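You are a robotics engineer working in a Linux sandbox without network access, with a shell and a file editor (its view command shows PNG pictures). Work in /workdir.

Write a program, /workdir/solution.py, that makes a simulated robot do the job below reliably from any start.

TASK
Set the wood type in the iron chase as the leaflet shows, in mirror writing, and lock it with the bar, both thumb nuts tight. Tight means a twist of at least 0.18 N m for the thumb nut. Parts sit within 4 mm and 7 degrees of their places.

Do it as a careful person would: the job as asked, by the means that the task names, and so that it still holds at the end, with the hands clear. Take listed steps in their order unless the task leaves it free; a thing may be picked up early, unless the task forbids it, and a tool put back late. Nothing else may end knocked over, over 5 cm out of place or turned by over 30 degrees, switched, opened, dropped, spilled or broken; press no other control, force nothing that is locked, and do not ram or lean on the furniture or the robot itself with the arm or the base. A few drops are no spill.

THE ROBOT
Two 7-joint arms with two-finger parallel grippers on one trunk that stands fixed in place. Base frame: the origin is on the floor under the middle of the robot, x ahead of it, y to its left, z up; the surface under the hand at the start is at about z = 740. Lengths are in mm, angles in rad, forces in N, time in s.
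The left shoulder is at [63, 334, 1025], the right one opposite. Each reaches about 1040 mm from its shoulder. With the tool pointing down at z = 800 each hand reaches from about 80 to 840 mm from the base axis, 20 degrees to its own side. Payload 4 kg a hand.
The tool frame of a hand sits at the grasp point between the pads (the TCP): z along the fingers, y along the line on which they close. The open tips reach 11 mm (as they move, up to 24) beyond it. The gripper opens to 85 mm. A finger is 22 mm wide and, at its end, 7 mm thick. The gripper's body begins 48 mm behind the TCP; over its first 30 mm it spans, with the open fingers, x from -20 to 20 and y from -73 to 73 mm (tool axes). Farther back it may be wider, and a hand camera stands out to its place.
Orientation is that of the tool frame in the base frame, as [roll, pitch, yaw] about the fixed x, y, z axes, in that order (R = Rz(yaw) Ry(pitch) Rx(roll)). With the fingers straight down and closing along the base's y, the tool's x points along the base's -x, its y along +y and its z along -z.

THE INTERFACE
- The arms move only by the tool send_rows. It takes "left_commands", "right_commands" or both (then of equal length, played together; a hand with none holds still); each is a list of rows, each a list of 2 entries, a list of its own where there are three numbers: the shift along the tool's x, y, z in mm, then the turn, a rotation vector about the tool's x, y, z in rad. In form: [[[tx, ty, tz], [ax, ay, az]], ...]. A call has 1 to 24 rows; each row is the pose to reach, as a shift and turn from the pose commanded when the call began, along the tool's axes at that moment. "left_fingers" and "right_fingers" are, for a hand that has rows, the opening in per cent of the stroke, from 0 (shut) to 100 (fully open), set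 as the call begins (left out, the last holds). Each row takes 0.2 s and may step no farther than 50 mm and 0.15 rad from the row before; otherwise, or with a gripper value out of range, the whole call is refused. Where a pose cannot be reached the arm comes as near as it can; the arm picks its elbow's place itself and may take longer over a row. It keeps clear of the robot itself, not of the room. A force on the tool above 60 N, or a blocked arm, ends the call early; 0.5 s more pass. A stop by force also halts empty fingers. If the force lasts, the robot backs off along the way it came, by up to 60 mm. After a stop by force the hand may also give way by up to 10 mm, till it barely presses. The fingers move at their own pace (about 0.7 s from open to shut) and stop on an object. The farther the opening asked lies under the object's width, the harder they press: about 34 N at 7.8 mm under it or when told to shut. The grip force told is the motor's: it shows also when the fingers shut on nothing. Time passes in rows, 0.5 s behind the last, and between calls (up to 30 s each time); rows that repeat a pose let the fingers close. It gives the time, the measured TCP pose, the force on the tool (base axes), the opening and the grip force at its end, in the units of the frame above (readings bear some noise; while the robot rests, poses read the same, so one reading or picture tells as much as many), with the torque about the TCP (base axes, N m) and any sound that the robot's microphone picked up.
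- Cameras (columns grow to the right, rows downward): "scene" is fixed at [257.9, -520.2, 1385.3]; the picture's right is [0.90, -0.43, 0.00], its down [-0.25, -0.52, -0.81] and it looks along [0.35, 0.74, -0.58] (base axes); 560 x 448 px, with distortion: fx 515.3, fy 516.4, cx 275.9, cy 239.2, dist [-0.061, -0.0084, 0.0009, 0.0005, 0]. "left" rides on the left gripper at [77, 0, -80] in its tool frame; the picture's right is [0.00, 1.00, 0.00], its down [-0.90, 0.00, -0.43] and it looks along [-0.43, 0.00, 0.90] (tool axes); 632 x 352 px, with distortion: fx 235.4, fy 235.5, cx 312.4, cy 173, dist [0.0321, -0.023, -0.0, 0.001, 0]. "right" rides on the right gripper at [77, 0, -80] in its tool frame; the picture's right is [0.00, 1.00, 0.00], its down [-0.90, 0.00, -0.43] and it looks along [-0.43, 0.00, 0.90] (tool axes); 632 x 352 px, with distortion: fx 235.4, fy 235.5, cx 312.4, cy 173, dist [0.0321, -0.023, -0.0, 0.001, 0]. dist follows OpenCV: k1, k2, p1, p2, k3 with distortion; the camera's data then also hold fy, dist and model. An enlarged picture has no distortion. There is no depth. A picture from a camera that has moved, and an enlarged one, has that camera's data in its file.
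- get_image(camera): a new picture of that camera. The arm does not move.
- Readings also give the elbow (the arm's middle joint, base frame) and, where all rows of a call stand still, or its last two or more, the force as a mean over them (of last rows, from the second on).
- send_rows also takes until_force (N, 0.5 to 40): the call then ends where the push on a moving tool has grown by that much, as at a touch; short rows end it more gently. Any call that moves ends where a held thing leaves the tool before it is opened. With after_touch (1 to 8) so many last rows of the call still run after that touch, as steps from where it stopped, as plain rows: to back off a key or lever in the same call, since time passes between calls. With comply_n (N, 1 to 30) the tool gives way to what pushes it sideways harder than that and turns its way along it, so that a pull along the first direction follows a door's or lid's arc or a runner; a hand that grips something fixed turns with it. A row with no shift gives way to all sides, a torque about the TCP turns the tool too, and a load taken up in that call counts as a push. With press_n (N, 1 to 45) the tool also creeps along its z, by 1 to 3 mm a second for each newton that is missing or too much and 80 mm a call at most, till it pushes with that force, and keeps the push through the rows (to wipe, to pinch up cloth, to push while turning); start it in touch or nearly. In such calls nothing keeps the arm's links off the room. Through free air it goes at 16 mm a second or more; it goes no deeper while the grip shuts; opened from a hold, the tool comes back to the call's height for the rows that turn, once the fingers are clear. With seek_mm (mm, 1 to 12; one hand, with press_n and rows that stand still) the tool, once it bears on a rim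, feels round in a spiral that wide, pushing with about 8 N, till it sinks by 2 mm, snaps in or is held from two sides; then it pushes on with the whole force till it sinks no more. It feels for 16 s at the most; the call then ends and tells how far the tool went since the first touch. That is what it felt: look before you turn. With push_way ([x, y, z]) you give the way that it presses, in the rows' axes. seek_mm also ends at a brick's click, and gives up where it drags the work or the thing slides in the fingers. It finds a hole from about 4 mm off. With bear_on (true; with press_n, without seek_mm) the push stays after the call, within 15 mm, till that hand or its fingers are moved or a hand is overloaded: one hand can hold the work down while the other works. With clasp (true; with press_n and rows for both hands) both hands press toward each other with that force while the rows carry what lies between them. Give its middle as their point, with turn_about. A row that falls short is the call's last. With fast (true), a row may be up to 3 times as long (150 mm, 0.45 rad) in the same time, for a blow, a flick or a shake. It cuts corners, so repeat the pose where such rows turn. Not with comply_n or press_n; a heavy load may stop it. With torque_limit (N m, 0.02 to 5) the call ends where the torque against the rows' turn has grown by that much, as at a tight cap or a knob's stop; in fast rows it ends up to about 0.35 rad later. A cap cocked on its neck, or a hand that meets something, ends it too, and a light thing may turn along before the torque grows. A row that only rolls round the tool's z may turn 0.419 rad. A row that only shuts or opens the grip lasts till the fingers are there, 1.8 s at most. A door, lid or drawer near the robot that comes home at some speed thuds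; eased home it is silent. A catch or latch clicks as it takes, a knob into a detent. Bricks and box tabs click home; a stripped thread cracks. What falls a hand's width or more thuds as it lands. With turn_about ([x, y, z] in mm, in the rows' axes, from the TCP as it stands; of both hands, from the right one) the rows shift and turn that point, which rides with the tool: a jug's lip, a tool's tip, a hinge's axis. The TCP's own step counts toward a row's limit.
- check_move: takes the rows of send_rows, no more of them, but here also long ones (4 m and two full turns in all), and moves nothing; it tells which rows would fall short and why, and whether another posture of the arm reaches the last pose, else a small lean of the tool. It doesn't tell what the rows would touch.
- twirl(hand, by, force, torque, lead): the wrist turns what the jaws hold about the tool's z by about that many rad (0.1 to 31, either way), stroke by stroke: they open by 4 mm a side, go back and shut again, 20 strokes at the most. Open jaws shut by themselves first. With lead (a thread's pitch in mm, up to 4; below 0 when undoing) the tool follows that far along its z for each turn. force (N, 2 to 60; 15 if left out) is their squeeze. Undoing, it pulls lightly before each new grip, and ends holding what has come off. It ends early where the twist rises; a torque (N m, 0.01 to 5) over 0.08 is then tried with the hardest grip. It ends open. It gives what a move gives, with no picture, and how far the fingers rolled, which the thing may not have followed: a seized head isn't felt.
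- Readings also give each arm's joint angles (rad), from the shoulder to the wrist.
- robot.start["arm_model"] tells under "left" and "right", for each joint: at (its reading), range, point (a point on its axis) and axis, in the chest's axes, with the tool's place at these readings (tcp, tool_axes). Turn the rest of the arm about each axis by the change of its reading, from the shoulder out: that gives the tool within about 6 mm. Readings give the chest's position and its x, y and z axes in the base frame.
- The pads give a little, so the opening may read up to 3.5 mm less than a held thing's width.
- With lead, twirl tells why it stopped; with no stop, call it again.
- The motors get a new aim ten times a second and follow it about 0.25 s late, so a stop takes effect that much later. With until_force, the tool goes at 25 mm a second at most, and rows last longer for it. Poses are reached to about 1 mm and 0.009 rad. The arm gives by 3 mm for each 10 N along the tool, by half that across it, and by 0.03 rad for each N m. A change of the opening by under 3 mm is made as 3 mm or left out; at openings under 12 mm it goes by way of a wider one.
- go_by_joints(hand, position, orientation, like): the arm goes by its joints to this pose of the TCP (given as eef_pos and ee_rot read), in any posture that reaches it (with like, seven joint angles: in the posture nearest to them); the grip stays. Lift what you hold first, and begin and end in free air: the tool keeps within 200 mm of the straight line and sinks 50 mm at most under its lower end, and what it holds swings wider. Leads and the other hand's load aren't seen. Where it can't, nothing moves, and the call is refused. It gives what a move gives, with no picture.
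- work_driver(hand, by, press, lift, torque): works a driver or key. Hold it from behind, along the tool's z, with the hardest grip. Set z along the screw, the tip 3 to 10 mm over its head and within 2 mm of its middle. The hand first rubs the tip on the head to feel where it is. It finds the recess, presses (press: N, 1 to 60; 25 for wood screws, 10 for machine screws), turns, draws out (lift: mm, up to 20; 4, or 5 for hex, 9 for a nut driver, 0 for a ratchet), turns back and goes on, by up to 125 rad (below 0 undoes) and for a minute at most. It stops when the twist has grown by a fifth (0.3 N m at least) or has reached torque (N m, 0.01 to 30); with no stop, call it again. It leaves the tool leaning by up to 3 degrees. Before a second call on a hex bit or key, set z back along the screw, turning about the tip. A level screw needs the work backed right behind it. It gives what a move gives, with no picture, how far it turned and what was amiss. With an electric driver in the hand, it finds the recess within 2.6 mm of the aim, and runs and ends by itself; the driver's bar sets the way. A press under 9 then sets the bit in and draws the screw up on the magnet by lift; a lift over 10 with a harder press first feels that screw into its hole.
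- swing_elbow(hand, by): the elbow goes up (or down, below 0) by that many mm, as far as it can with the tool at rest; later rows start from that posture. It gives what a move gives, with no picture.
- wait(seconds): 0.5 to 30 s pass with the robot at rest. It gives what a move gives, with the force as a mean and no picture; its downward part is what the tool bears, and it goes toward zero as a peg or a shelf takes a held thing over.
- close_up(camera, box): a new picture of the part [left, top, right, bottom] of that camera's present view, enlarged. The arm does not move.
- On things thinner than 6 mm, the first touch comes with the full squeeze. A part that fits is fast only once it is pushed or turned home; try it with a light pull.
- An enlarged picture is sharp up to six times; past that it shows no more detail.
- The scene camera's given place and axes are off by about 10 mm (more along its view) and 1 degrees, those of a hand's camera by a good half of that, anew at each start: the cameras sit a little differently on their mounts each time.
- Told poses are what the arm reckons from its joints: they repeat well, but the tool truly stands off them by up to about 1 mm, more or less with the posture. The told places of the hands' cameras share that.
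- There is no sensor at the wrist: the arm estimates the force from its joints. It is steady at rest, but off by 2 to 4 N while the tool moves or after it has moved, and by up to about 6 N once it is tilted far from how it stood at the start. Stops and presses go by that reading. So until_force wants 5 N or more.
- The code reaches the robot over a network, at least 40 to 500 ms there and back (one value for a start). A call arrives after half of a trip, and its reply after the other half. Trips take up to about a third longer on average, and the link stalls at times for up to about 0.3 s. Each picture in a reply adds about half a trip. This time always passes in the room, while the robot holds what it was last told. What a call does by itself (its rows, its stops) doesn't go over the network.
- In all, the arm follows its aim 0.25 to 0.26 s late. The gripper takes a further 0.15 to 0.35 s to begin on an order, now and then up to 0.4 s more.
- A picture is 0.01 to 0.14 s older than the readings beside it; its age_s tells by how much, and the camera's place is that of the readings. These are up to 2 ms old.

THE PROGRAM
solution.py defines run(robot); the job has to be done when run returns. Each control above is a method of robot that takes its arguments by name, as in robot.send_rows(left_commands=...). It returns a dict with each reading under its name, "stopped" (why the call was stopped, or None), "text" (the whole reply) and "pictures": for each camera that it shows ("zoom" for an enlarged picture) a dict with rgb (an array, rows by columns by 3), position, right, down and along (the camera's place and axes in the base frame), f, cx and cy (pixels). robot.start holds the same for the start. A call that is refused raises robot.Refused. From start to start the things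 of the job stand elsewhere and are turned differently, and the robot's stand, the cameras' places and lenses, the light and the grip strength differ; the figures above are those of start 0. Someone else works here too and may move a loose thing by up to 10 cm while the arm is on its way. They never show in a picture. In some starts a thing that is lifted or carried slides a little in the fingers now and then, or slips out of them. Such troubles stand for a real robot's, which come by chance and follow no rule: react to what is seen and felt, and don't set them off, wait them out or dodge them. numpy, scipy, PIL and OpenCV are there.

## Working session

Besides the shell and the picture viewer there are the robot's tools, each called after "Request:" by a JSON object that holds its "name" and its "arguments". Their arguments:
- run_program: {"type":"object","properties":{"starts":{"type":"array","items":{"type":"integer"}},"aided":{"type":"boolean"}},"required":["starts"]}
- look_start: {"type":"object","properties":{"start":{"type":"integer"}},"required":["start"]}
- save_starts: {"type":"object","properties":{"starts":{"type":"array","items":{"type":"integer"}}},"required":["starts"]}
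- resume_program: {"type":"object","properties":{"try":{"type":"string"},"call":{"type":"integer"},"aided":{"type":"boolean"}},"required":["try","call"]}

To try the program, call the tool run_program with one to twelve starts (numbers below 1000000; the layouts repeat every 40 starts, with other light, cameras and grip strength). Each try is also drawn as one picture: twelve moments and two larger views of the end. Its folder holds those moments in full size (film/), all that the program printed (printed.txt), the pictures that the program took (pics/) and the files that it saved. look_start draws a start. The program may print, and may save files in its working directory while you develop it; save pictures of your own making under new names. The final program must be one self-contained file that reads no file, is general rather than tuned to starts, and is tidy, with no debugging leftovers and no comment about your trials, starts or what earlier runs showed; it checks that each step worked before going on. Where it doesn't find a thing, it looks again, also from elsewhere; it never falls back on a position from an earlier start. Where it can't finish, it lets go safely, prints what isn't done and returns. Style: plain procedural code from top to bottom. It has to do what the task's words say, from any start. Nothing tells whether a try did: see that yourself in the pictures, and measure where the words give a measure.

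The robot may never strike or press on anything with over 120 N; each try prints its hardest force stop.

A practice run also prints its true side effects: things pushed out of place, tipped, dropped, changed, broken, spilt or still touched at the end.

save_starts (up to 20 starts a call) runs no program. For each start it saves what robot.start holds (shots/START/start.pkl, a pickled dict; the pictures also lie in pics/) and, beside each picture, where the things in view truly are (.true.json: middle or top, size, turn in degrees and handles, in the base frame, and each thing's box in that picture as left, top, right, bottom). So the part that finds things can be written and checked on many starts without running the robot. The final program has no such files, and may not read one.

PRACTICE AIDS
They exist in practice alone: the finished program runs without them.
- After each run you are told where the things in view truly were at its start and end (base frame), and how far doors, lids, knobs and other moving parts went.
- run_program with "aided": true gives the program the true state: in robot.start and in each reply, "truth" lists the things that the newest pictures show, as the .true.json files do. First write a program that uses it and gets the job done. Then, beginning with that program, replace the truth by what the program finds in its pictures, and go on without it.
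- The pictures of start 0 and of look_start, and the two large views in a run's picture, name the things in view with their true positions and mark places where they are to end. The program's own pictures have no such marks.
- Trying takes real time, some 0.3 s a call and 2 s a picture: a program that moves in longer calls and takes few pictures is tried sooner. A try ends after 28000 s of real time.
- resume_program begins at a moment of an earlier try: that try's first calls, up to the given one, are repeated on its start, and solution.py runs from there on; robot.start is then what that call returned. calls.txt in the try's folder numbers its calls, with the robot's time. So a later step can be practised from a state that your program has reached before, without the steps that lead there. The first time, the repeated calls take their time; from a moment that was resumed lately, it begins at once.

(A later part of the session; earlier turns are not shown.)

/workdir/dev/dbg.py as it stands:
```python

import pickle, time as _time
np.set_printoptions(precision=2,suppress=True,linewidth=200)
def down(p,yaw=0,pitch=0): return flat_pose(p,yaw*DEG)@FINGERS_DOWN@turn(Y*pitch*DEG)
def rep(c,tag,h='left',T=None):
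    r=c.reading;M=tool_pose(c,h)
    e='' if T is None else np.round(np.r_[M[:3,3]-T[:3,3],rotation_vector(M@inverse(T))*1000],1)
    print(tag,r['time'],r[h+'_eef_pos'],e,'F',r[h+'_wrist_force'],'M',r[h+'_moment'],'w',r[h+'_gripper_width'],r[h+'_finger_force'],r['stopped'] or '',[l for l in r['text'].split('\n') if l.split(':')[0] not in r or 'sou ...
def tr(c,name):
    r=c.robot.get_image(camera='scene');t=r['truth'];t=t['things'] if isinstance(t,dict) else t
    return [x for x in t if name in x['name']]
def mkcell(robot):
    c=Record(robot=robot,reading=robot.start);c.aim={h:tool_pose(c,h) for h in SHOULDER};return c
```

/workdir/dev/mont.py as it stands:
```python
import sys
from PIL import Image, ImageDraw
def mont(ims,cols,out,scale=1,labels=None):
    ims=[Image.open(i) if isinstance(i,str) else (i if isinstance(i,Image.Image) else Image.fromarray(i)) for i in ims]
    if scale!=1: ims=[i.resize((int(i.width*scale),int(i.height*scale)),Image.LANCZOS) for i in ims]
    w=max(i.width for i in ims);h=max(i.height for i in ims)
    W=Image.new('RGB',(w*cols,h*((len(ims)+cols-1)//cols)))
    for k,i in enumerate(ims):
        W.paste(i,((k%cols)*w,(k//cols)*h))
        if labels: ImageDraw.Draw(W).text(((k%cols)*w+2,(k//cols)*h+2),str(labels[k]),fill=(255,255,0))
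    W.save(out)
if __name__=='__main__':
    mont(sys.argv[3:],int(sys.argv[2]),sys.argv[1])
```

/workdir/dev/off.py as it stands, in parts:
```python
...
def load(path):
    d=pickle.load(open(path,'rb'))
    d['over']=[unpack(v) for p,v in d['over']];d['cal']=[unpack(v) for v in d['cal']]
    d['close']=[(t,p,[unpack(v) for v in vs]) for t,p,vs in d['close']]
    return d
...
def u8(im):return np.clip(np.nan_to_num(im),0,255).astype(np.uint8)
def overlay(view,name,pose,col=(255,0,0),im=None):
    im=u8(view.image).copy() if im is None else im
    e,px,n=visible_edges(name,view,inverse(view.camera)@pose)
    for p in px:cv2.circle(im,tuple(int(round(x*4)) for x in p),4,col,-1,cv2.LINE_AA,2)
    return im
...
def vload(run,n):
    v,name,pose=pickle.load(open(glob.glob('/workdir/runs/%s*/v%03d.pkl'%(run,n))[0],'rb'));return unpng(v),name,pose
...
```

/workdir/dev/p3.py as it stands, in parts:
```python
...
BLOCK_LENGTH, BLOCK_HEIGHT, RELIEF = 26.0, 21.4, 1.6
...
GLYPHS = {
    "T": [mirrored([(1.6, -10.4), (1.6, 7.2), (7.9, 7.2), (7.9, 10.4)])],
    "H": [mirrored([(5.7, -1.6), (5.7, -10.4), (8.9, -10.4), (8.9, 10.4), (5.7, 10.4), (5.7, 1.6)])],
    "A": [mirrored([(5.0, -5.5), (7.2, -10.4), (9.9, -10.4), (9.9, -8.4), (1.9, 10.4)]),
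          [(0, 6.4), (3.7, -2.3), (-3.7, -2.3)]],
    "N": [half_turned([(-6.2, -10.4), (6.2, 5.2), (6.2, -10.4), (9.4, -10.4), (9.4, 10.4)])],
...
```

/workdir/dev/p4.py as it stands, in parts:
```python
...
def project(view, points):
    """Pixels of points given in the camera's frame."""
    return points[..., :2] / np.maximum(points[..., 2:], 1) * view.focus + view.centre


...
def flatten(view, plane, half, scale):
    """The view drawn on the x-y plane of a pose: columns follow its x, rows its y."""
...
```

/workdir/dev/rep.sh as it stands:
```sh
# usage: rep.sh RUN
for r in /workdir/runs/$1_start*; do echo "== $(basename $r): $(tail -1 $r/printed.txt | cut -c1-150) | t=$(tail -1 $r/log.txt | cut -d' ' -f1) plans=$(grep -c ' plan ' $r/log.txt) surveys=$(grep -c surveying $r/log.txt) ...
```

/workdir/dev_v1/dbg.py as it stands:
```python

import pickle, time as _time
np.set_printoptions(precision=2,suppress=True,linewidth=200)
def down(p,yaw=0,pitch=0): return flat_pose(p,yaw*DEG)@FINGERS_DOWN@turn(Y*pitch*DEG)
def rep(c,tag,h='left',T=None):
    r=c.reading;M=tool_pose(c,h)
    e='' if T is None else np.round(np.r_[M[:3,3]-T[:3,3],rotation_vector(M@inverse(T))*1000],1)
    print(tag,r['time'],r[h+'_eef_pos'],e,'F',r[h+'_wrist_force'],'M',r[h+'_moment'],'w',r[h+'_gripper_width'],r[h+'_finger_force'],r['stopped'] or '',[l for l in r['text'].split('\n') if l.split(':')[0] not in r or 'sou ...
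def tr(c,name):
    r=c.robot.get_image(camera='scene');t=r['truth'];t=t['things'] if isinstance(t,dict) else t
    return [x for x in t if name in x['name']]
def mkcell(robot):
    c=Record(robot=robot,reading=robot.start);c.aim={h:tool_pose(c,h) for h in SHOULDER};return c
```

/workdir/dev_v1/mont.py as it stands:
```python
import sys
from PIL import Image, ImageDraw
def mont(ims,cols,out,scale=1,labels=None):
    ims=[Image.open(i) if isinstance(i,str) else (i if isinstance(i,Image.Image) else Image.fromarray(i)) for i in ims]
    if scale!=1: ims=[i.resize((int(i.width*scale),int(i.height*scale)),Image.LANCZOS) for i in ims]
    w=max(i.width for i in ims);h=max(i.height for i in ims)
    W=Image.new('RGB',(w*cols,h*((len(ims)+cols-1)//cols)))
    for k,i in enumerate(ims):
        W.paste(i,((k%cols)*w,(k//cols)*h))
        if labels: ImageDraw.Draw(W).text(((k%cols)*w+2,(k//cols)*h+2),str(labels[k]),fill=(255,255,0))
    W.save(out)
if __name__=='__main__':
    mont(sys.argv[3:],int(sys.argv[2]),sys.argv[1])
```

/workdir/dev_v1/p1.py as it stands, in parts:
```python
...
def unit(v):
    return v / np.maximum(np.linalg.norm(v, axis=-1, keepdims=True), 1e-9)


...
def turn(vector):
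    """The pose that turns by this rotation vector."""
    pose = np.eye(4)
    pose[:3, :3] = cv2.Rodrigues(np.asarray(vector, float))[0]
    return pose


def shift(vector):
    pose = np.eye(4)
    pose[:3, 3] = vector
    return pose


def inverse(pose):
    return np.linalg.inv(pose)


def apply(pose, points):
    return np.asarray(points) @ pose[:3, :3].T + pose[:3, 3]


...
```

View /tmp/hno.png

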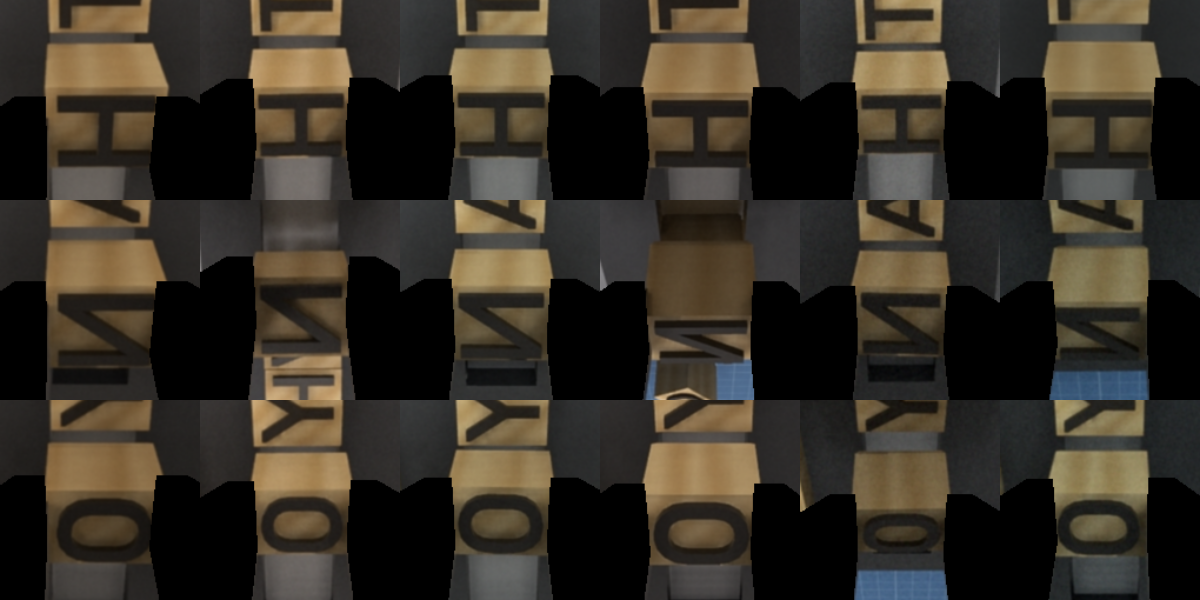

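```bash
cd /workdir && export OMP_NUM_THREADS=1 && python3 - <<'EOF'
exec(open('dev/off.py').read())
rows={n:{1:[], -1:[]} for n in 'TAKYU'}
# asymmetric letters: the true way up is known, so both y sides can be told apart
for run in ['026_start0','026_start3','026_start7','026_start9','026_start16','026_start8']:
    first=sorted(glob.glob(f'runs/{run}/cell*.pkl'))[1]
    c=Record(**pickle.load(open(first,'rb')))
    for f in sorted(glob.glob(f'runs/{run}/id*.pkl'))[:14]:
        st,views,point=pickle.load(open(f,'rb'))
        p=min(c.parts,key=lambda p:np.linalg.norm(p.pose[:2,3]-point[:2]))
        if p.name not in GLYPHS: continue
        for v in map(unpng,views):
            for s in (1,-1):
                fc=unit(v.camera[:3,3]-p.pose[:3,3])@p.pose[:3,1]*s
                if fc>0.45:
                    cc=project(v,apply(inverse(v.camera),p.pose[:3,3])).astype(int)
                    im=u8(v.image)[max(0,cc[1]-70):cc[1]+70,max(0,cc[0]-70):cc[0]+70]
                    rows.setdefault(p.name,{1:[],-1:[]})[s].append((fc,cv2.resize(im,(150,150))))
out=[]
for s in (1,-1):
    r=[]
    for n in 'HNOTAKYU':
        l=sorted(rows.get(n,{s:[]})[s],key=lambda t:-t[0])
        r.append(l[0][1] if l else np.zeros((150,150,3),np.uint8))
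    out.append(np.hstack(r))
Image.fromarray(np.vstack(out)).save('/tmp/hno.png')
EOF
```

```text
Traceback (most recent call last):
  File "<stdin>", line 17, in <module>
cv2.error: OpenCV(4.12.0) /io/opencv/modules/imgproc/src/resize.cpp:4208: error: (-215:Assertion failed) !ssize.empty() in function 'resize'
```

View /tmp/hno.png

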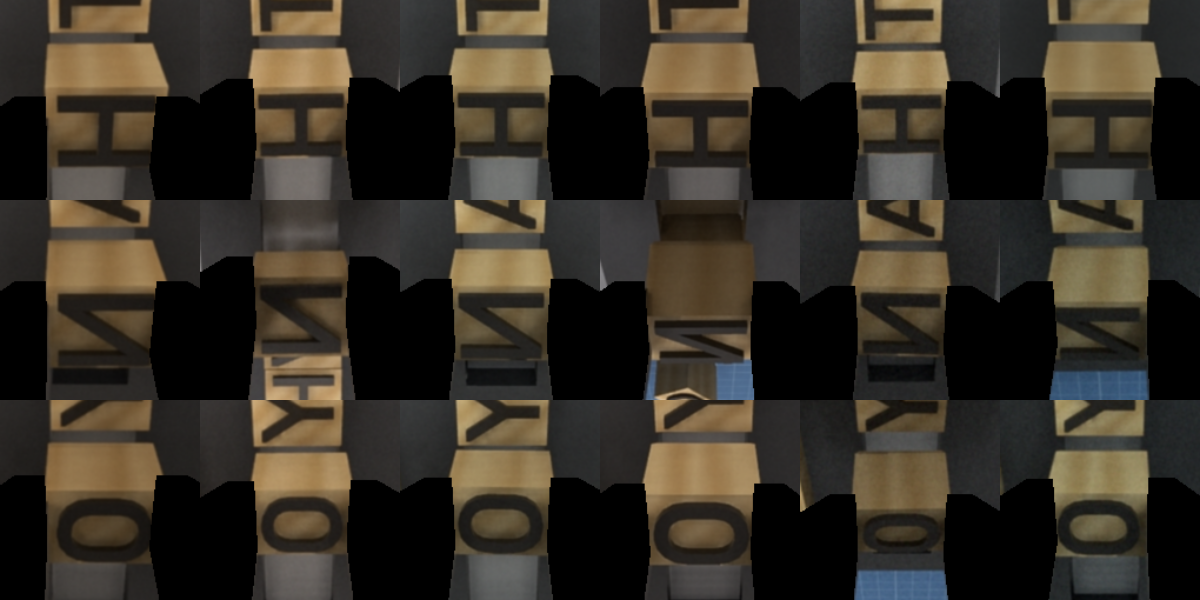

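```bash
cd /workdir && export OMP_NUM_THREADS=1 && python3 - <<'EOF'
exec(open('dev/off.py').read())
rows={}
for run in ['026_start0','026_start3','026_start7','026_start9','026_start16','026_start8']:
    first=sorted(glob.glob(f'runs/{run}/cell*.pkl'))[1]
    c=Record(**pickle.load(open(first,'rb')))
    for f in sorted(glob.glob(f'runs/{run}/id*.pkl'))[:12]:
        st,views,point=pickle.load(open(f,'rb'))
        p=min(c.parts,key=lambda p:np.linalg.norm(p.pose[:2,3]-point[:2]))
        if p.name not in GLYPHS or np.linalg.norm(p.pose[:2,3]-point[:2])>20: continue
        for v in map(unpng,views):
            for s in (1,-1):
                fc=unit(v.camera[:3,3]-p.pose[:3,3])@p.pose[:3,1]*s
                if fc>0.4:
                    cc=project(v,apply(inverse(v.camera),p.pose[:3,3])).astype(int)
                    im=u8(v.image)[max(0,cc[1]-70):cc[1]+70,max(0,cc[0]-70):cc[0]+70]
                    if im.size: rows.setdefault(p.name,{1:[],-1:[]})[s].append((fc,cv2.resize(im,(150,150))))
out=[]
for s in (1,-1):
    r=[]
    for n in 'HNOTAKYU':
        l=sorted(rows.get(n,{s:[]})[s],key=lambda t:-t[0])
        r.append(l[0][1] if l else np.zeros((150,150,3),np.uint8))
    out.append(np.hstack(r))
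Image.fromarray(np.vstack(out)).save('/tmp/hno2.png')
EOF
```

```text
(no output)
```

View /tmp/hno2.png

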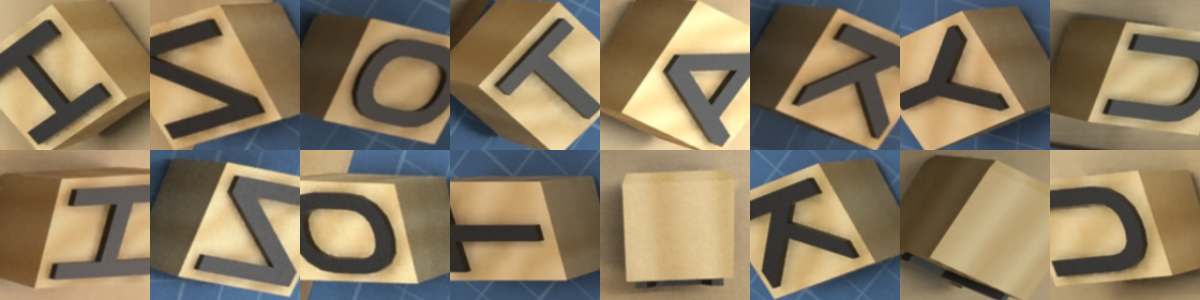

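```bash
cd /workdir && export OMP_NUM_THREADS=1 && python3 - <<'EOF'
exec(open('dev/off.py').read())
import re
flip={8:'N',9:'H',0:'NO',3:'HO',7:'HNO',11:'O',13:'N',16:'HN'}
rows=[]
for n in 'HNO':
    faces=[]
    for s,fl in flip.items():
        run=f'026_start{s}'
        ks=[int(m.group(1)) for l in open(f'runs/{run}/log.txt') for m in [re.match(r'\d+ sits %s .*#(\d+)'%n,l)] if m]
        v,name,pose=vload(run,ks[0])
        if n in fl: pose=pose@turn(Z*np.pi)
        f=flatten(v,pose@shift(Z*(BLOCK_HEIGHT/2+0.8)),(13,15),0.25)[::-1]
        g=np.log(np.nan_to_num(f,nan=50).mean(axis=2)+5)
        faces.append(g-np.percentile(g,80))
    m=np.mean(faces,axis=0)
    row=[np.clip(200+500*f,0,255) for f in faces+[m]]+[np.clip(255+100*m,0,255),np.clip(128+150*(m-m[::-1,::-1]),0,255)]
    rows.append(np.hstack(row))
Image.fromarray(np.uint8(np.vstack(rows))).save('/tmp/hno3.png')
EOF
```

```text
(no output)
```

View /tmp/hno3.png

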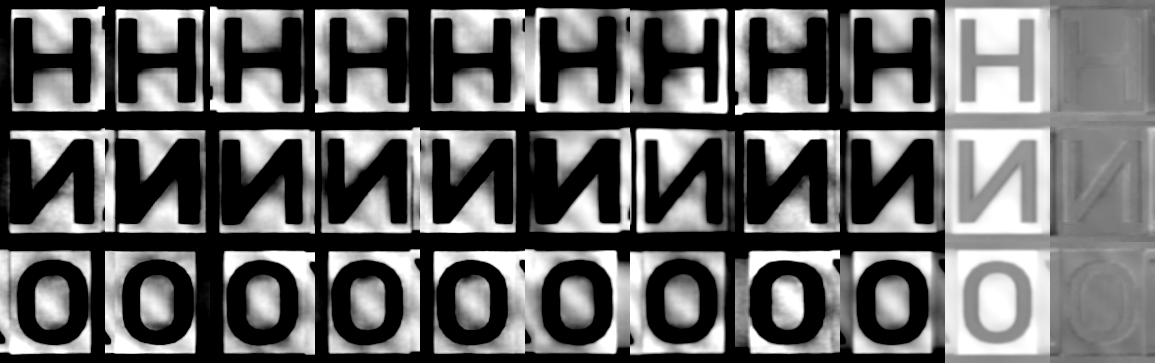

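```bash
cd /workdir && grep -n -B3 -A4 "EVENT refused" runs/026_start13/log.txt | cut -c1-140; awk '$3>=594 && $3<=606' runs/026_start13/trace.txt | cut -c1-190;  awk '$3>=659 && $3<=668' runs/026_start13/trace.txt | cut -c1-190
```

```text
129-584 lower [-0.56  0.5  11.52] [-2.4, -0.7, 0.9] stopped in row 6 (left hand): the force on the tool changed by as much as was asked; the
130-588 lower [ 0.96  0.02 13.42] [-0.1, 0.0, 0.2] stopped in row 6 (left hand): the force on the tool changed by as much as was asked; the 
131-592 lower [ 0.23  0.03 12.72] [-0.4, -0.3, 0.0] stopped in row 6 (left hand): the force on the tool changed by as much as was asked; the
132:599 EVENT refused go_by_joints it found no way there; nothing moved  
133-600 grip bar [-0.22  0.16  0.18] [-0.01  0.35 -0.19] m0.41 #58
134-617 inspect_bar 0.60  
135-617 note ('bar', array([443.5, 265.8, 752.2]), 0, 0.6) True  
136-617 plan bar bar [443.48 265.79 752.19] ('left', True, 3.4, 42.0, 10)  
--
142-648 lower [-0.22 -0.18 11.9 ] [-0.5, -0.1, -1.4] stopped in row 7 (left hand): the force on the tool changed by as much as was asked; th
143-651 lower [ 0.09  0.55 12.9 ] [-1.2, 0.9, 1.3] stopped in row 6 (left hand): the force on the tool changed by as much as was asked; the 
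144-655 lower [-0.03 -0.45 12.4 ] [-1.3, 0.2, 0.9] stopped in row 6 (left hand): the force on the tool changed by as much as was asked; the 
145:662 EVENT refused go_by_joints it found no way there; nothing moved  
146-664 grip bar [ 0.19 -0.02 -0.71] [ 0.    0.31 -0.  ] m0.38 #62
147-682 inspect_bar 0.60  
148-682 note ('bar', array([446.7, 266.2, 752.1]), 0, 0.6) True  
149-682 plan bar bar [446.66 266.2  752.14] ('left', True, 3.4, 42.0, 10)  
400 send_rows 596.2 left [723.6, 68.7, 842.6] [-3.131, -0.576, 0.061] [0.656, 0.873, 0.281, 1.382, 0.246, 0.433, -0.789] [319.9, 137.2, 1294.1] [0.7, 0.4, -1.0] 44.0
401 send_rows 599.0 left [430.0, 257.0, 851.8] [-3.131, -0.576, 0.471] [1.316, 0.571, 0.984, 2.431, 0.202, 0.026, -1.171] [125.9, 107.9, 1376.0] [-0.2, -0.9, -1.0] 44.0
403 send_rows 600.2 left [429.8, 257.5, 816.7] [-3.131, -0.578, 0.471] [1.229, 0.682, 0.883, 2.457, 0.164, -0.112, -1.196] [158.1, 79.1, 1348.0] [0.5, 0.1, -0.6] 44.0
405 send_rows 602.3 left [430.8, 257.5, 790.4] [-3.136, -0.57, 0.473] [1.162, 0.764, 0.81, 2.466, 0.145, -0.208, -1.216] [184.0, 61.9, 1324.9] [-0.1, -0.9, -0.4] 44.0
406 send_rows 604.1 left [430.4, 258.1, 782.2] [-3.136, -0.57, 0.473] [1.15, 0.792, 0.792, 2.47, 0.136, -0.239, -1.223] [191.0, 56.1, 1316.9] [-0.1, 0.1, 0.6] 44.0
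407 send_rows 605.3 left [430.3, 258.1, 782.2] [-3.136, -0.57, 0.473] [1.15, 0.792, 0.792, 2.47, 0.138, -0.239, -1.223] [191.0, 56.1, 1316.9] [0.0, 0.0, 1.4] 50.0
443 send_rows 659.7 left [724.9, 69.2, 842.7] [-3.131, -0.576, 0.071] [0.724, 0.892, 0.408, 1.381, 0.024, 0.429, -0.63] [310.0, 117.1, 1286.9] [0.6, -0.4, -1.0] 44.0
444 send_rows 662.3 left [436.6, 261.4, 852.1] [3.142, -0.579, 0.473] [1.278, 0.567, 0.972, 2.431, -0.026, 0.0, -0.92] [134.1, 112.0, 1377.0] [0.7, -1.0, -0.3] 44.0
446 send_rows 664.3 left [438.0, 260.8, 818.0] [-3.14, -0.577, 0.47] [1.168, 0.661, 0.836, 2.449, -0.054, -0.126, -0.949] [169.9, 91.0, 1354.0] [-0.1, 0.8, -1.7] 44.0
448 send_rows 666.4 left [437.8, 261.5, 789.9] [3.14, -0.571, 0.473] [1.087, 0.742, 0.737, 2.461, -0.065, -0.229, -0.979] [200.0, 79.2, 1332.0] [0.8, 0.6, 1.0] 44.0
```

Request:
{"name": "run_program", "arguments": {"starts": [17,18,19,20,21,22,23,24]}}

```text
start 17: the program ran to its end; ended at 1238 s after 652 calls; force stops 0; side effects: none; picture: runs/027_start17/film.png
truly, at the start (base frame, mm): iron chase middle [635.0, 60.0, 763.0], turned -90.0 degrees; letter t block middle [554.0, 211.0, 761.0], turned -84.0 degrees; letter h block middle [804.0, -37.0, 751.0], turned -10.0 degrees; letter a block middle [740.0, 318.0, 752.0], turned 162.0 degrees; letter n block middle [445.0, -124.0, 751.0], turned 123.0 degrees; letter k block middle [439.0, 4.0, 752.0], turned -42.0 degrees; red leaf block middle [496.0, 225.0, 761.0], turned 82.0 degrees; letter y block middle [563.0, -126.0, 761.0], turned 32.0 degrees; letter o block middle [610.0, -113.0, 761.0], turned -45.0 degrees; letter u block middle [631.0, 346.0, 752.0], turned 39.0 degrees; green leaf block middle [789.0, 45.0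, 756.0], turned -124.0 degrees; locking bar middle [416.0, 140.0, 754.0], turned 89.0 degrees; thumb nut middle [411.0, -111.0, 748.0], turned 123.0 degrees; thumb nut middle [658.0, -131.0, 757.0], turned 107.0 degrees; steel washer middle [530.0, -501.0, 760.0], turned -90.0 degrees; steel washer middle [530.0, -449.0, 760.0], turned -90.0 degrees
truly, at the end (base frame, mm): iron chase middle [634.0, 58.0, 763.0], turned -90.0 degrees; letter t block middle [658.0, 0.0, 769.0], turned -90.0 degrees; letter h block middle [658.0, 21.0, 769.0], turned 90.0 degrees; letter a block middle [657.0, 44.0, 769.0], turned -90.0 degrees; letter n block middle [658.0, 68.0, 769.0], turned 90.0 degrees; letter k block middle [658.0, 91.0, 769.0], turned -90.0 degrees; red leaf block middle [609.0, 2.0, 769.0], turned -90.0 degrees; letter y block middle [610.0, 25.0, 769.0], turned -90.0 degrees; letter o block middle [610.0, 46.0, 769.0], turned -90.0 degrees; letter u block middle [610.0, 67.0, 769.0], turned -90.0 degrees; green leaf block middle [610.0, 89.0, 769.0], turned -90.0 degrees; locking bar middle [634.0, 115.0, 772.0], turned 90.0 degrees; thumb nut middle [566.0, 114.0, 780.0], turned 58.0 degrees; thumb nut middle [702.0, 114.0, 780.0], turned 51.0 degrees; wing nut middle [530.0, -392.0, 758.0], turned 0.0 degrees; yellow leaf blotter middle [527.0, -263.0, 763.0], turned -90.0 degrees
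The type is set and locked, both thumb nuts tight.

start 18: the program ran to its end; ended at 1219 s after 693 calls; force stops 0; side effects: none; picture: runs/027_start18/film.png
truly, at the start (base frame, mm): iron chase middle [635.0, 60.0, 763.0], turned -90.0 degrees; letter t block middle [503.0, 240.0, 761.0], turned -143.0 degrees; letter h block middle [751.0, 111.0, 761.0], turned 1.0 degrees; letter a block middle [756.0, 275.0, 761.0], turned 107.0 degrees; letter n block middle [725.0, -110.0, 761.0], turned -67.0 degrees; letter k block middle [618.0, 349.0, 752.0], turned -71.0 degrees; red leaf block middle [623.0, 242.0, 761.0], turned 180.0 degrees; letter y block middle [554.0, -72.0, 761.0], turned 108.0 degrees; letter o block middle [803.0, 228.0, 753.0], turned 118.0 degrees; letter u block middle [670.0, 368.0, 752.0], turned 157.0 degrees; green leaf block middle [488.0, -5.0, 761.0], turned 78.0 degrees; locking bar middle [503.0, 108.0, 763.0], turned -175.0 degrees; thumb nut middle [762.0, -33.0, 757.0], turned 135.0 degrees; thumb nut middle [754.0, 64.0, 757.0], turned -176.0 degrees; yellow leaf blotter middle [527.0, -263.0, 763.0], turned -90.0 degrees; blue project board middle [625.0, 60.0, 744.0], turned -90.0 degrees
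truly, at the end (base frame, mm): iron chase middle [635.0, 59.0, 763.0], turned -90.0 degrees; letter t block middle [660.0, 1.0, 769.0], turned -90.0 degrees; letter h block middle [660.0, 22.0, 769.0], turned -90.0 degrees; letter a block middle [660.0, 45.0, 769.0], turned -90.0 degrees; letter n block middle [660.0, 69.0, 769.0], turned -90.0 degrees; letter k block middle [659.0, 91.0, 769.0], turned -90.0 degrees; red leaf block middle [611.0, 3.0, 769.0], turned -90.0 degrees; letter y block middle [612.0, 26.0, 769.0], turned -90.0 degrees; letter o block middle [611.0, 47.0, 769.0], turned -90.0 degrees; letter u block middle [611.0, 67.0, 769.0], turned -90.0 degrees; green leaf block middle [611.0, 90.0, 769.0], turned -90.0 degrees; locking bar middle [636.0, 114.0, 772.0], turned 90.0 degrees; thumb nut middle [703.0, 115.0, 780.0], turned 52.0 degrees; thumb nut middle [567.0, 115.0, 780.0], turned -85.0 degrees; wing nut middle [530.0, -392.0, 758.0], turned 0.0 degrees; yellow leaf blotter middle [527.0, -263.0, 763.0], turned -90.0 degrees
The type is set and locked, both thumb nuts tight.

start 19: the program ran to its end; ended at 1291 s after 632 calls; force stops 0; side effects: none; picture: runs/027_start19/film.png
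truly, at the start (base frame, mm): iron chase middle [635.0, 60.0, 763.0], turned -90.0 degrees; letter t block middle [733.0, 265.0, 761.0], turned -91.0 degrees; letter h block middle [774.0, 56.0, 761.0], turned -161.0 degrees; letter a block middle [682.0, 324.0, 752.0], turned 159.0 degrees; letter n block middle [796.0, -22.0, 751.0], turned -124.0 degrees; letter k block middle [746.0, 352.0, 752.0], turned 51.0 degrees; red leaf block middle [585.0, 205.0, 761.0], turned -143.0 degrees; letter y block middle [402.0, 75.0, 752.0], turned -28.0 degrees; letter o block middle [541.0, -96.0, 761.0], turned -82.0 degrees; letter u block middle [714.0, 182.0, 761.0], turned 126.0 degrees; green leaf block middle [724.0, -100.0, 761.0], turned -13.0 degrees; locking bar middle [507.0, 60.0, 763.0], turned 0.0 degrees; thumb nut middle [586.0, 318.0, 748.0], turned 55.0 degrees; thumb nut middle [410.0, 152.0, 748.0], turned 4.0 degrees; blue project board middle [625.0, 60.0, 744.0], turned -90.0 degrees; yellow leaf blotter middle [527.0, -263.0, 763.0], turned -90.0 degrees
truly, at the end (base frame, mm): iron chase middle [635.0, 60.0, 763.0], turned -90.0 degrees; letter t block middle [659.0, 2.0, 769.0], turned -90.0 degrees; letter h block middle [659.0, 23.0, 769.0], turned 90.0 degrees; letter a block middle [659.0, 46.0, 769.0], turned -90.0 degrees; letter n block middle [660.0, 69.0, 769.0], turned 90.0 degrees; letter k block middle [659.0, 92.0, 769.0], turned -90.0 degrees; red leaf block middle [612.0, 4.0, 769.0], turned -90.0 degrees; letter y block middle [612.0, 26.0, 769.0], turned -90.0 degrees; letter o block middle [611.0, 48.0, 769.0], turned 90.0 degrees; letter u block middle [611.0, 68.0, 769.0], turned -90.0 degrees; green leaf block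 middle [612.0, 90.0, 769.0], turned -90.0 degrees; locking bar middle [636.0, 116.0, 772.0], turned -91.0 degrees; thumb nut middle [703.0, 115.0, 780.0], turned -36.0 degrees; thumb nut middle [567.0, 116.0, 780.0], turned -38.0 degrees; wing nut middle [530.0, -392.0, 758.0], turned 0.0 degrees; yellow leaf blotter middle [527.0, -263.0, 763.0], turned -90.0 degrees
The type is set and locked, both thumb nuts tight.

start 20: the program ran to its end; ended at 1251 s after 686 calls; force stops 0; side effects: none; picture: runs/027_start20/film.png
truly, at the start (base frame, mm): iron chase middle [635.0, 60.0, 763.0], turned -90.0 degrees; letter t block middle [767.0, 60.0, 761.0], turned 73.0 degrees; letter h block middle [598.0, -132.0, 761.0], turned 145.0 degrees; letter a block middle [577.0, 357.0, 752.0], turned -130.0 degrees; letter n block middle [755.0, -56.0, 761.0], turned 112.0 degrees; letter k block middle [638.0, 337.0, 752.0], turned -64.0 degrees; red leaf block middle [629.0, 197.0, 761.0], turned -10.0 degrees; letter y block middle [561.0, -75.0, 761.0], turned -95.0 degrees; letter o block middle [460.0, -45.0, 756.0], turned 127.0 degrees; letter u block middle [798.0, 145.0, 750.0], turned -1.0 degrees; green leaf block middle [441.0, 133.0, 752.0], turned 57.0 degrees; locking bar middle [510.0, 82.0, 763.0], turned -179.0 degrees; thumb nut middle [403.0, 60.0, 748.0], turned 39.0 degrees; thumb nut middle [583.0, 203.0, 757.0], turned 110.0 degrees; yellow leaf blotter middle [527.0, -263.0, 763.0], turned -90.0 degrees; press lid middle [625.0, -263.0, 767.0], turned -90.0 degrees
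truly, at the end (base frame, mm): iron chase middle [635.0, 60.0, 763.0], turned -90.0 degrees; letter t block middle [659.0, 2.0, 769.0], turned -90.0 degrees; letter h block middle [658.0, 23.0, 769.0], turned 90.0 degrees; letter a block middle [659.0, 46.0, 769.0], turned -90.0 degrees; letter n block middle [659.0, 69.0, 769.0], turned 90.0 degrees; letter k block middle [659.0, 92.0, 769.0], turned -90.0 degrees; red leaf block middle [611.0, 4.0, 769.0], turned -90.0 degrees; letter y block middle [611.0, 26.0, 769.0], turned -90.0 degrees; letter o block middle [610.0, 48.0, 769.0], turned -90.0 degrees; letter u block middle [611.0, 68.0, 769.0], turned -90.0 degrees; green leaf block middle [611.0, 91.0, 769.0], turned -90.0 degrees; locking bar middle [635.0, 116.0, 772.0], turned 91.0 degrees; thumb nut middle [566.0, 115.0, 780.0], turned -11.0 degrees; thumb nut middle [702.0, 116.0, 780.0], turned 6.0 degrees; wing nut middle [530.0, -392.0, 758.0], turned 0.0 degrees; yellow leaf blotter middle [527.0, -263.0, 763.0], turned -90.0 degrees
The type is set and locked, both thumb nuts tight.

start 21: the program ran to its end; ended at 1159 s after 754 calls; force stops 0; side effects: none; picture: runs/027_start21/film.png
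truly, at the start (base frame, mm): iron chase middle [635.0, 60.0, 763.0], turned -90.0 degrees; letter t block middle [411.0, 189.0, 752.0], turned 63.0 degrees; letter h block middle [508.0, -83.0, 761.0], turned -149.0 degrees; letter a block middle [630.0, 352.0, 752.0], turned 136.0 degrees; letter n block middle [492.0, -7.0, 761.0], turned 142.0 degrees; letter k block middle [758.0, 195.0, 761.0], turned 162.0 degrees; red leaf block middle [477.0, 279.0, 761.0], turned -65.0 degrees; letter y block middle [600.0, -76.0, 761.0], turned 18.0 degrees; letter o block middle [424.0, -8.0, 752.0], turned -39.0 degrees; letter u block middle [721.0, 334.0, 752.0], turned 62.0 degrees; green leaf block middle [768.0, 151.0, 761.0], turned -17.0 degrees; locking bar middle [456.0, 101.0, 760.0], turned 127.0 degrees; thumb nut middle [759.0, 275.0, 757.0], turned -5.0 degrees; thumb nut middle [788.0, 88.0, 752.0], turned 91.0 degrees; yellow leaf blotter middle [527.0, -263.0, 763.0], turned -90.0 degrees; blue project board middle [625.0, 60.0, 744.0], turned -90.0 degrees
truly, at the end (base frame, mm): iron chase middle [635.0, 60.0, 763.0], turned -90.0 degrees; letter t block middle [659.0, 2.0, 769.0], turned -90.0 degrees; letter h block middle [659.0, 23.0, 769.0], turned -90.0 degrees; letter a block middle [659.0, 46.0, 769.0], turned -90.0 degrees; letter n block middle [658.0, 69.0, 769.0], turned 90.0 degrees; letter k block middle [658.0, 91.0, 769.0], turned -90.0 degrees; red leaf block middle [611.0, 4.0, 769.0], turned -90.0 degrees; letter y block middle [610.0, 26.0, 769.0], turned -90.0 degrees; letter o block middle [610.0, 48.0, 769.0], turned -90.0 degrees; letter u block middle [610.0, 68.0, 769.0], turned -90.0 degrees; green leaf block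 middle [610.0, 90.0, 769.0], turned -90.0 degrees; locking bar middle [634.0, 115.0, 772.0], turned 90.0 degrees; thumb nut middle [702.0, 116.0, 785.0], turned -112.0 degrees; thumb nut middle [442.0, 74.0, 752.0], turned -45.0 degrees; wing nut middle [530.0, -392.0, 758.0], turned 0.0 degrees; yellow leaf blotter middle [527.0, -263.0, 763.0], turned -90.0 degrees
Not finished: a part would not go to its place: nut. Not set: none. Nuts tight: 0 of 2.

start 22: the program ran to its end; ended at 1138 s after 622 calls; force stops 0; side effects: none; picture: runs/027_start22/film.png
truly, at the start (base frame, mm): iron chase middle [635.0, 60.0, 763.0], turned -90.0 degrees; letter t block middle [401.0, 161.0, 752.0], turned 63.0 degrees; letter h block middle [737.0, -129.0, 761.0], turned -48.0 degrees; letter a block middle [581.0, 221.0, 761.0], turned -50.0 degrees; letter n block middle [528.0, -90.0, 761.0], turned -99.0 degrees; letter k block middle [606.0, 314.0, 752.0], turned 71.0 degrees; red leaf block middle [636.0, 261.0, 761.0], turned 36.0 degrees; letter y block middle [366.0, 34.0, 752.0], turned -104.0 degrees; letter o block middle [757.0, 63.0, 761.0], turned 138.0 degrees; letter u block middle [714.0, 181.0, 761.0], turned -150.0 degrees; green leaf block middle [667.0, 193.0, 761.0], turned -97.0 degrees; locking bar middle [507.0, 60.0, 763.0], turned 0.0 degrees; thumb nut middle [479.0, 202.0, 757.0], turned -62.0 degrees; thumb nut middle [418.0, 32.0, 748.0], turned 2.0 degrees; yellow leaf blotter middle [527.0, -263.0, 763.0], turned -90.0 degrees; press lid middle [625.0, -263.0, 767.0], turned -90.0 degrees
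truly, at the end (base frame, mm): iron chase middle [635.0, 59.0, 763.0], turned -90.0 degrees; letter t block middle [660.0, 1.0, 769.0], turned -90.0 degrees; letter h block middle [660.0, 22.0, 769.0], turned -90.0 degrees; letter a block middle [660.0, 45.0, 769.0], turned -90.0 degrees; letter n block middle [659.0, 69.0, 769.0], turned -90.0 degrees; letter k block middle [660.0, 91.0, 769.0], turned -90.0 degrees; red leaf block middle [612.0, 3.0, 769.0], turned -90.0 degrees; letter y block middle [612.0, 26.0, 769.0], turned -90.0 degrees; letter o block middle [612.0, 47.0, 769.0], turned 90.0 degrees; letter u block middle [612.0, 68.0, 769.0], turned -90.0 degrees; green leaf block middle [612.0, 90.0, 769.0], turned -90.0 degrees; locking bar middle [636.0, 114.0, 772.0], turned -90.0 degrees; thumb nut middle [704.0, 115.0, 780.0], turned -25.0 degrees; thumb nut middle [568.0, 115.0, 780.0], turned -83.0 degrees; wing nut middle [530.0, -392.0, 758.0], turned 0.0 degrees; yellow leaf blotter middle [527.0, -263.0, 763.0], turned -90.0 degrees
The type is set and locked, both thumb nuts tight.

start 23: the program ran to its end; ended at 1605 s after 885 calls; force stops 0; side effects: none; picture: runs/027_start23/film.png
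truly, at the start (base frame, mm): iron chase middle [645.0, 81.0, 763.0], turned -88.0 degrees; letter t block middle [758.0, 173.0, 761.0], turned 60.0 degrees; letter h block middle [628.0, -83.0, 761.0], turned -87.0 degrees; letter a block middle [747.0, 243.0, 761.0], turned -61.0 degrees; letter n block middle [567.0, -52.0, 761.0], turned 101.0 degrees; letter k block middle [425.0, 347.0, 752.0], turned 57.0 degrees; red leaf block middle [710.0, 329.0, 752.0], turned 143.0 degrees; letter y block middle [442.0, -94.0, 752.0], turned -141.0 degrees; letter o block middle [760.0, -70.0, 761.0], turned -90.0 degrees; letter u block middle [826.0, 267.0, 752.0], turned 22.0 degrees; green leaf block middle [430.0, 126.0, 752.0], turned 143.0 degrees; locking bar middle [497.0, 143.0, 763.0], turned -174.0 degrees; thumb nut middle [588.0, 355.0, 748.0], turned -92.0 degrees; thumb nut middle [394.0, 66.0, 748.0], turned -82.0 degrees; yellow leaf blotter middle [527.0, -263.0, 763.0], turned -90.0 degrees; press lid middle [625.0, -263.0, 767.0], turned -90.0 degrees
truly, at the end (base frame, mm): iron chase middle [645.0, 82.0, 763.0], turned -88.0 degrees; letter t block middle [671.0, 25.0, 769.0], turned -88.0 degrees; letter h block middle [670.0, 46.0, 769.0], turned -88.0 degrees; letter a block middle [669.0, 69.0, 769.0], turned -88.0 degrees; letter n block middle [669.0, 92.0, 769.0], turned 92.0 degrees; letter k block middle [667.0, 115.0, 769.0], turned -87.0 degrees; red leaf block middle [623.0, 25.0, 769.0], turned -88.0 degrees; letter y block middle [622.0, 48.0, 769.0], turned -88.0 degrees; letter o block middle [622.0, 69.0, 769.0], turned -88.0 degrees; letter u block middle [621.0, 89.0, 769.0], turned -88.0 degrees; green leaf block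 middle [620.0, 111.0, 769.0], turned -88.0 degrees; locking bar middle [643.0, 137.0, 772.0], turned 92.0 degrees; thumb nut middle [575.0, 135.0, 780.0], turned 151.0 degrees; thumb nut middle [711.0, 140.0, 780.0], turned -41.0 degrees; wing nut middle [530.0, -392.0, 758.0], turned 0.0 degrees; yellow leaf blotter middle [527.0, -263.0, 763.0], turned -90.0 degrees
The type is set and locked, both thumb nuts tight.

start 24: the program ran to its end; ended at 1052 s after 555 calls; force stops 0; side effects: none; picture: runs/027_start24/film.png
truly, at the start (base frame, mm): iron chase middle [635.0, 60.0, 763.0], turned -90.0 degrees; letter t block middle [437.0, -35.0, 752.0], turned 18.0 degrees; letter h block middle [590.0, -54.0, 761.0], turned -89.0 degrees; letter a block middle [568.0, 240.0, 761.0], turned 116.0 degrees; letter n block middle [723.0, -108.0, 761.0], turned -173.0 degrees; letter k block middle [776.0, 340.0, 752.0], turned -159.0 degrees; red leaf block middle [620.0, 385.0, 752.0], turned 20.0 degrees; letter y block middle [768.0, -80.0, 761.0], turned 52.0 degrees; letter o block middle [626.0, -102.0, 761.0], turned 124.0 degrees; letter u block middle [704.0, 220.0, 761.0], turned -120.0 degrees; green leaf block middle [491.0, -82.0, 761.0], turned 14.0 degrees; locking bar middle [447.0, 186.0, 759.0], turned 104.0 degrees; thumb nut middle [757.0, 91.0, 757.0], turned -97.0 degrees; thumb nut middle [431.0, 105.0, 748.0], turned -49.0 degrees; yellow leaf blotter middle [527.0, -263.0, 763.0], turned -90.0 degrees; press lid middle [625.0, -263.0, 767.0], turned -90.0 degrees
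truly, at the end (base frame, mm): iron chase middle [635.0, 61.0, 763.0], turned -90.0 degrees; letter t block middle [658.0, 3.0, 769.0], turned -90.0 degrees; letter h block middle [659.0, 24.0, 769.0], turned -90.0 degrees; letter a block middle [658.0, 47.0, 769.0], turned -90.0 degrees; letter n block middle [659.0, 70.0, 769.0], turned 90.0 degrees; letter k block middle [658.0, 93.0, 769.0], turned -90.0 degrees; red leaf block middle [610.0, 5.0, 769.0], turned -90.0 degrees; letter y block middle [610.0, 27.0, 769.0], turned -90.0 degrees; letter o block middle [611.0, 49.0, 769.0], turned 90.0 degrees; letter u block middle [611.0, 69.0, 769.0], turned -90.0 degrees; green leaf block middle [611.0, 91.0, 769.0], turned -90.0 degrees; locking bar middle [635.0, 117.0, 772.0], turned 90.0 degrees; thumb nut middle [567.0, 116.0, 780.0], turned 142.0 degrees; thumb nut middle [703.0, 117.0, 780.0], turned 8.0 degrees; wing nut middle [530.0, -392.0, 758.0], turned 0.0 degrees; yellow leaf blotter middle [527.0, -263.0, 763.0], turned -90.0 degrees
The type is set and locked, both thumb nuts tight.
```

```bash
cd /workdir; sh dev/rep.sh 027 3 | cut -c1-150; awk '/set_part nut/{n++} n>=2' runs/027_start21/log.txt | cut -c1-120 | head -42; grep "note ('nut" runs/027_start21/log.txt | head -3
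```

```text
== 027_start17: The type is set and locked, both thumb nuts tight. | t=1231 plans=16 surveys=1 swings=1 maxelbow= 445.9
== 027_start18: The type is set and locked, both thumb nuts tight. | t=1213 plans=16 surveys=2 swings=0 maxelbow= 416.9
657 pick missed 0.00  
== 027_start19: The type is set and locked, both thumb nuts tight. | t=1284 plans=14 surveys=1 swings=1 maxelbow= 421.0
== 027_start20: The type is set and locked, both thumb nuts tight. | t=1245 plans=16 surveys=2 swings=2 maxelbow= 395.9
412 EVENT send_rows stopped in row 5 (left hand): the held thing left the tool; the commanded pose is now the measured one []  
== 027_start21: Not finished: a part would not go to its place: nut. Not set: none. Nuts tight: 0 of 2. | t=1154 plans=29 surveys=1 swings=0 maxelbow=
== 027_start22: The type is set and locked, both thumb nuts tight. | t=1131 plans=14 surveys=2 swings=0 maxelbow= 361.8
== 027_start23: The type is set and locked, both thumb nuts tight. | t=1598 plans=19 surveys=5 swings=1 maxelbow= 448.1
227 EVENT send_rows stopped in row 16 (left hand): the held thing left the tool; the commanded pose is now the measured one []  
637 EVENT send_rows stopped in row 10 (left hand): the held thing left the tool; the commanded pose is now the measured one []  
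774 EVENT send_rows stopped in row 7 (left hand): the held thing left the tool; the commanded pose is now the measured one []  
== 027_start24: The type is set and locked, both thumb nuts tight. | t=1046 plans=13 surveys=1 swings=0 maxelbow= 380.1
619 == set_part nut call 396  
619 plan nut nut [787.76  87.79 750.82] ('left', False, 15.7, 25.6, 10)  
625 pick nut left [-0.24 -0.27  0.01] m0.73 #68
643 grip nut [1.28 0.07 0.19] [ 0.    0.42 -0.  ] m0.86 #69
660 note ('nut', array([439.5,  74.8, 751.9]), 92, 0.59) True  
660 plan nut nut [439.5   74.84 751.92] ('left', False, 14.4, 25.6, 0)  
667 pick nut left [ 0.21 -0.35 -0.13] m0.72 #70
677 grip nut [ 0.31  0.03 -0.26] [-0.    0.03  0.  ] m0.67 #71
690 identify 440 [440.  75. 750.] ('nut', 0.5341148230110219)  
690 note ('nut', array([438.9,  75.4, 751.7]), 92, 0.53) True  
690 plan nut nut [438.92  75.38 751.68] ('left', False, 14.4, 25.6, 0)  
697 pick nut left [-0.38 -0.11 -0.06] m0.74 #72
707 grip nut [ 1.05 -0.12  0.01] [-0.   -0.64 -0.01] m0.68 #73
719 note ('nut', array([438.3,  75.8, 751.5]), 91, 0.73) True  
719 plan nut nut [438.35  75.85 751.46] ('left', False, 14.7, 25.6, 0)  
726 pick nut left [ 0.44 -0.12 -0.15] m0.82 #74
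737 grip nut [ 0.12  0.01 -0.84] [0.   1.92 0.  ] m0.61 #75
749 note ('nut', array([440.5,  73.8, 751.4]), 91, 0.6) True  
749 plan nut nut [440.54  73.77 751.41] ('left', False, 14.7, 25.6, 0)  
756 pick nut left [-0.14 -0.16 -0.11] m0.81 #76
767 grip nut [ 1.02  0.1  -0.31] [0.   0.04 0.01] m0.67 #77
779 note ('nut', array([437.8,  76.2, 751.5]), 91, 0.59) True  
779 plan nut nut [437.75  76.2  751.54] ('left', False, 14.5, 25.6, 0)  
786 pick nut left [ 0.22 -0.72 -0.11] m0.78 #78
797 grip nut [ 0.53 -0.03 -0.41] [-0.   -0.14 -0.  ] m0.66 #79
809 note ('nut', array([438.7,  75.5, 752.3]), 91, 0.7) True  
809 plan nut nut [438.67  75.51 752.26] ('left', False, 14.4, 25.6, 0)  
818 pick nut left [ 0.86 -0.24 -0.14] m0.76 #80
828 grip nut [ 0.85  0.06 -0.35] [0.   0.44 0.  ] m0.67 #81
841 note ('nut', array([438.1,  75.9, 751.4]), 91, 0.59) True  
841 plan nut nut [438.06  75.86 751.42] ('left', False, 14.6, 25.6, 0)  
851 pick nut left [ 0.04 -0.59 -0.07] m0.81 #82
861 grip nut [ 0.83  0.08 -0.35] [0.   0.06 0.01] m0.66 #83
876 note ('nut', array([438.9,  75.7, 751.2]), 91, 0.62) True  
876 plan nut nut [438.91  75.66 751.18] ('left', False, 14.7, 25.6, 0)  
885 pick nut left [-0.35 -0.06 -0.03] m0.77 #84
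896 grip nut [ 0.4  -0.02 -0.42] [0.   0.54 0.02] m0.66 #85
910 note ('nut', array([439. ,  75.4, 751.9]), 91, 0.62) True  
910 plan nut nut [438.95  75.36 751.88] ('left', False, 14.6, 25.6, 0)  
919 pick nut left [ 0.18 -0.18 -0.13] m0.81 #86
930 grip nut [ 0.15  0.12 -0.26] [-0.   -0.76  0.01] m0.67 #87
945 note ('nut', array([438.9,  74.9, 751.4]), 91, 0.7) True  
130 note ('nut', array([787.8,  87.8, 750.8]), 90, 0.72) True  
160 note ('nut', array([758.4, 274.5, 757.3]), 2, 0.61) True  
660 note ('nut', array([439.5,  74.8, 751.9]), 92, 0.59) True  
```

```bash
cd /workdir && awk '/set_part bar/{n++} /set_part nut/{n=0} n>=1' runs/026_start13/log.txt | cut -c1-100
```

```text
556 == set_part bar call 373  
556 plan bar bar [436.53 260.24 751.94] ('left', True, 3.4, 42.0, 10)  
560 pick bar left [0.39 0.17 0.36] m0.48 #55
572 grip bar [-1.31  0.17  0.79] [ -0.02 -22.93  -0.22] m0.55 #56
572 chase [-0.24  0.09  0.  ] 0.20 m0.52 #57
577 lower [-0.96  0.33 12.12] [-1.1, -0.9, 0.5] stopped in row 14 (left hand): the force on the tool
581 lower [ 0.64 -0.84 13.32] [-1.2, 1.0, 0.1] stopped in row 6 (left hand): the force on the tool c
584 lower [-0.56  0.5  11.52] [-2.4, -0.7, 0.9] stopped in row 6 (left hand): the force on the tool 
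588 lower [ 0.96  0.02 13.42] [-0.1, 0.0, 0.2] stopped in row 6 (left hand): the force on the tool c
592 lower [ 0.23  0.03 12.72] [-0.4, -0.3, 0.0] stopped in row 6 (left hand): the force on the tool 
599 EVENT refused go_by_joints it found no way there; nothing moved  
600 grip bar [-0.22  0.16  0.18] [-0.01  0.35 -0.19] m0.41 #58
617 inspect_bar 0.60  
617 note ('bar', array([443.5, 265.8, 752.2]), 0, 0.6) True  
617 plan bar bar [443.48 265.79 752.19] ('left', True, 3.4, 42.0, 10)  
623 pick bar left [ 0.42 -0.24  0.14] m0.45 #59
635 grip bar [-1.44  0.11  0.63] [  0.09 -22.95  -0.29] m0.57 #60
635 chase [-0.06  0.39  0.  ] 0.18 m0.50 #61
640 lower [-0.52 -0.35 12.4 ] [-0.1, 0.7, 0.8] stopped in row 13 (left hand): the force on the tool 
644 lower [ 0.48 -0.22 13.2 ] [-1.7, 0.3, 1.6] stopped in row 6 (left hand): the force on the tool c
648 lower [-0.22 -0.18 11.9 ] [-0.5, -0.1, -1.4] stopped in row 7 (left hand): the force on the tool
651 lower [ 0.09  0.55 12.9 ] [-1.2, 0.9, 1.3] stopped in row 6 (left hand): the force on the tool c
655 lower [-0.03 -0.45 12.4 ] [-1.3, 0.2, 0.9] stopped in row 6 (left hand): the force on the tool c
662 EVENT refused go_by_joints it found no way there; nothing moved  
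664 grip bar [ 0.19 -0.02 -0.71] [ 0.    0.31 -0.  ] m0.38 #62
682 inspect_bar 0.60  
682 note ('bar', array([446.7, 266.2, 752.1]), 0, 0.6) True  
682 plan bar bar [446.66 266.2  752.14] ('left', True, 3.4, 42.0, 10)  
688 pick bar left [ 0.25 -0.22  0.25] m0.48 #63
700 grip bar [ 1.4  -0.26  0.54] [ 0.21 -1.61 -0.07] m0.56 #64
700 chase [0.15 0.14 0.  ] 0.04 m0.50 #65
706 lower [0.53 0.08 2.76] [3.1, -0.3, 2.5] None  
710 sits bar [-0.33 -0.79  1.38] [-2.05 -0.59 -0.39] m0.49 #66
```

```bash
cd /workdir && export OMP_NUM_THREADS=1 && grep -h elbow runs/027_start17/log.txt runs/027_start23/log.txt | cut -c1-100; python3 - <<'EOF'
exec(open('dev/off.py').read())
np.set_printoptions(precision=2,suppress=True,linewidth=200)
ims=[]
for n in (56,64):
    v,name,pose=vload('026_start13',n)
    ims.append(overlay(v,name,pose))
Image.fromarray(np.hstack(ims)).save('/tmp/a.png')
EOF
```

```text
5 elbow send_rows [197.2, 448.1, 1405.2] -1.14  
7 elbow send_rows [145.9, 445.9, 1420.0] -1.01  
323 elbow swing_elbow [398.9, 331.9, 1274.1] -0.19  
461 elbow swing_elbow [336.0, 393.9, 1336.1] -0.28  
```

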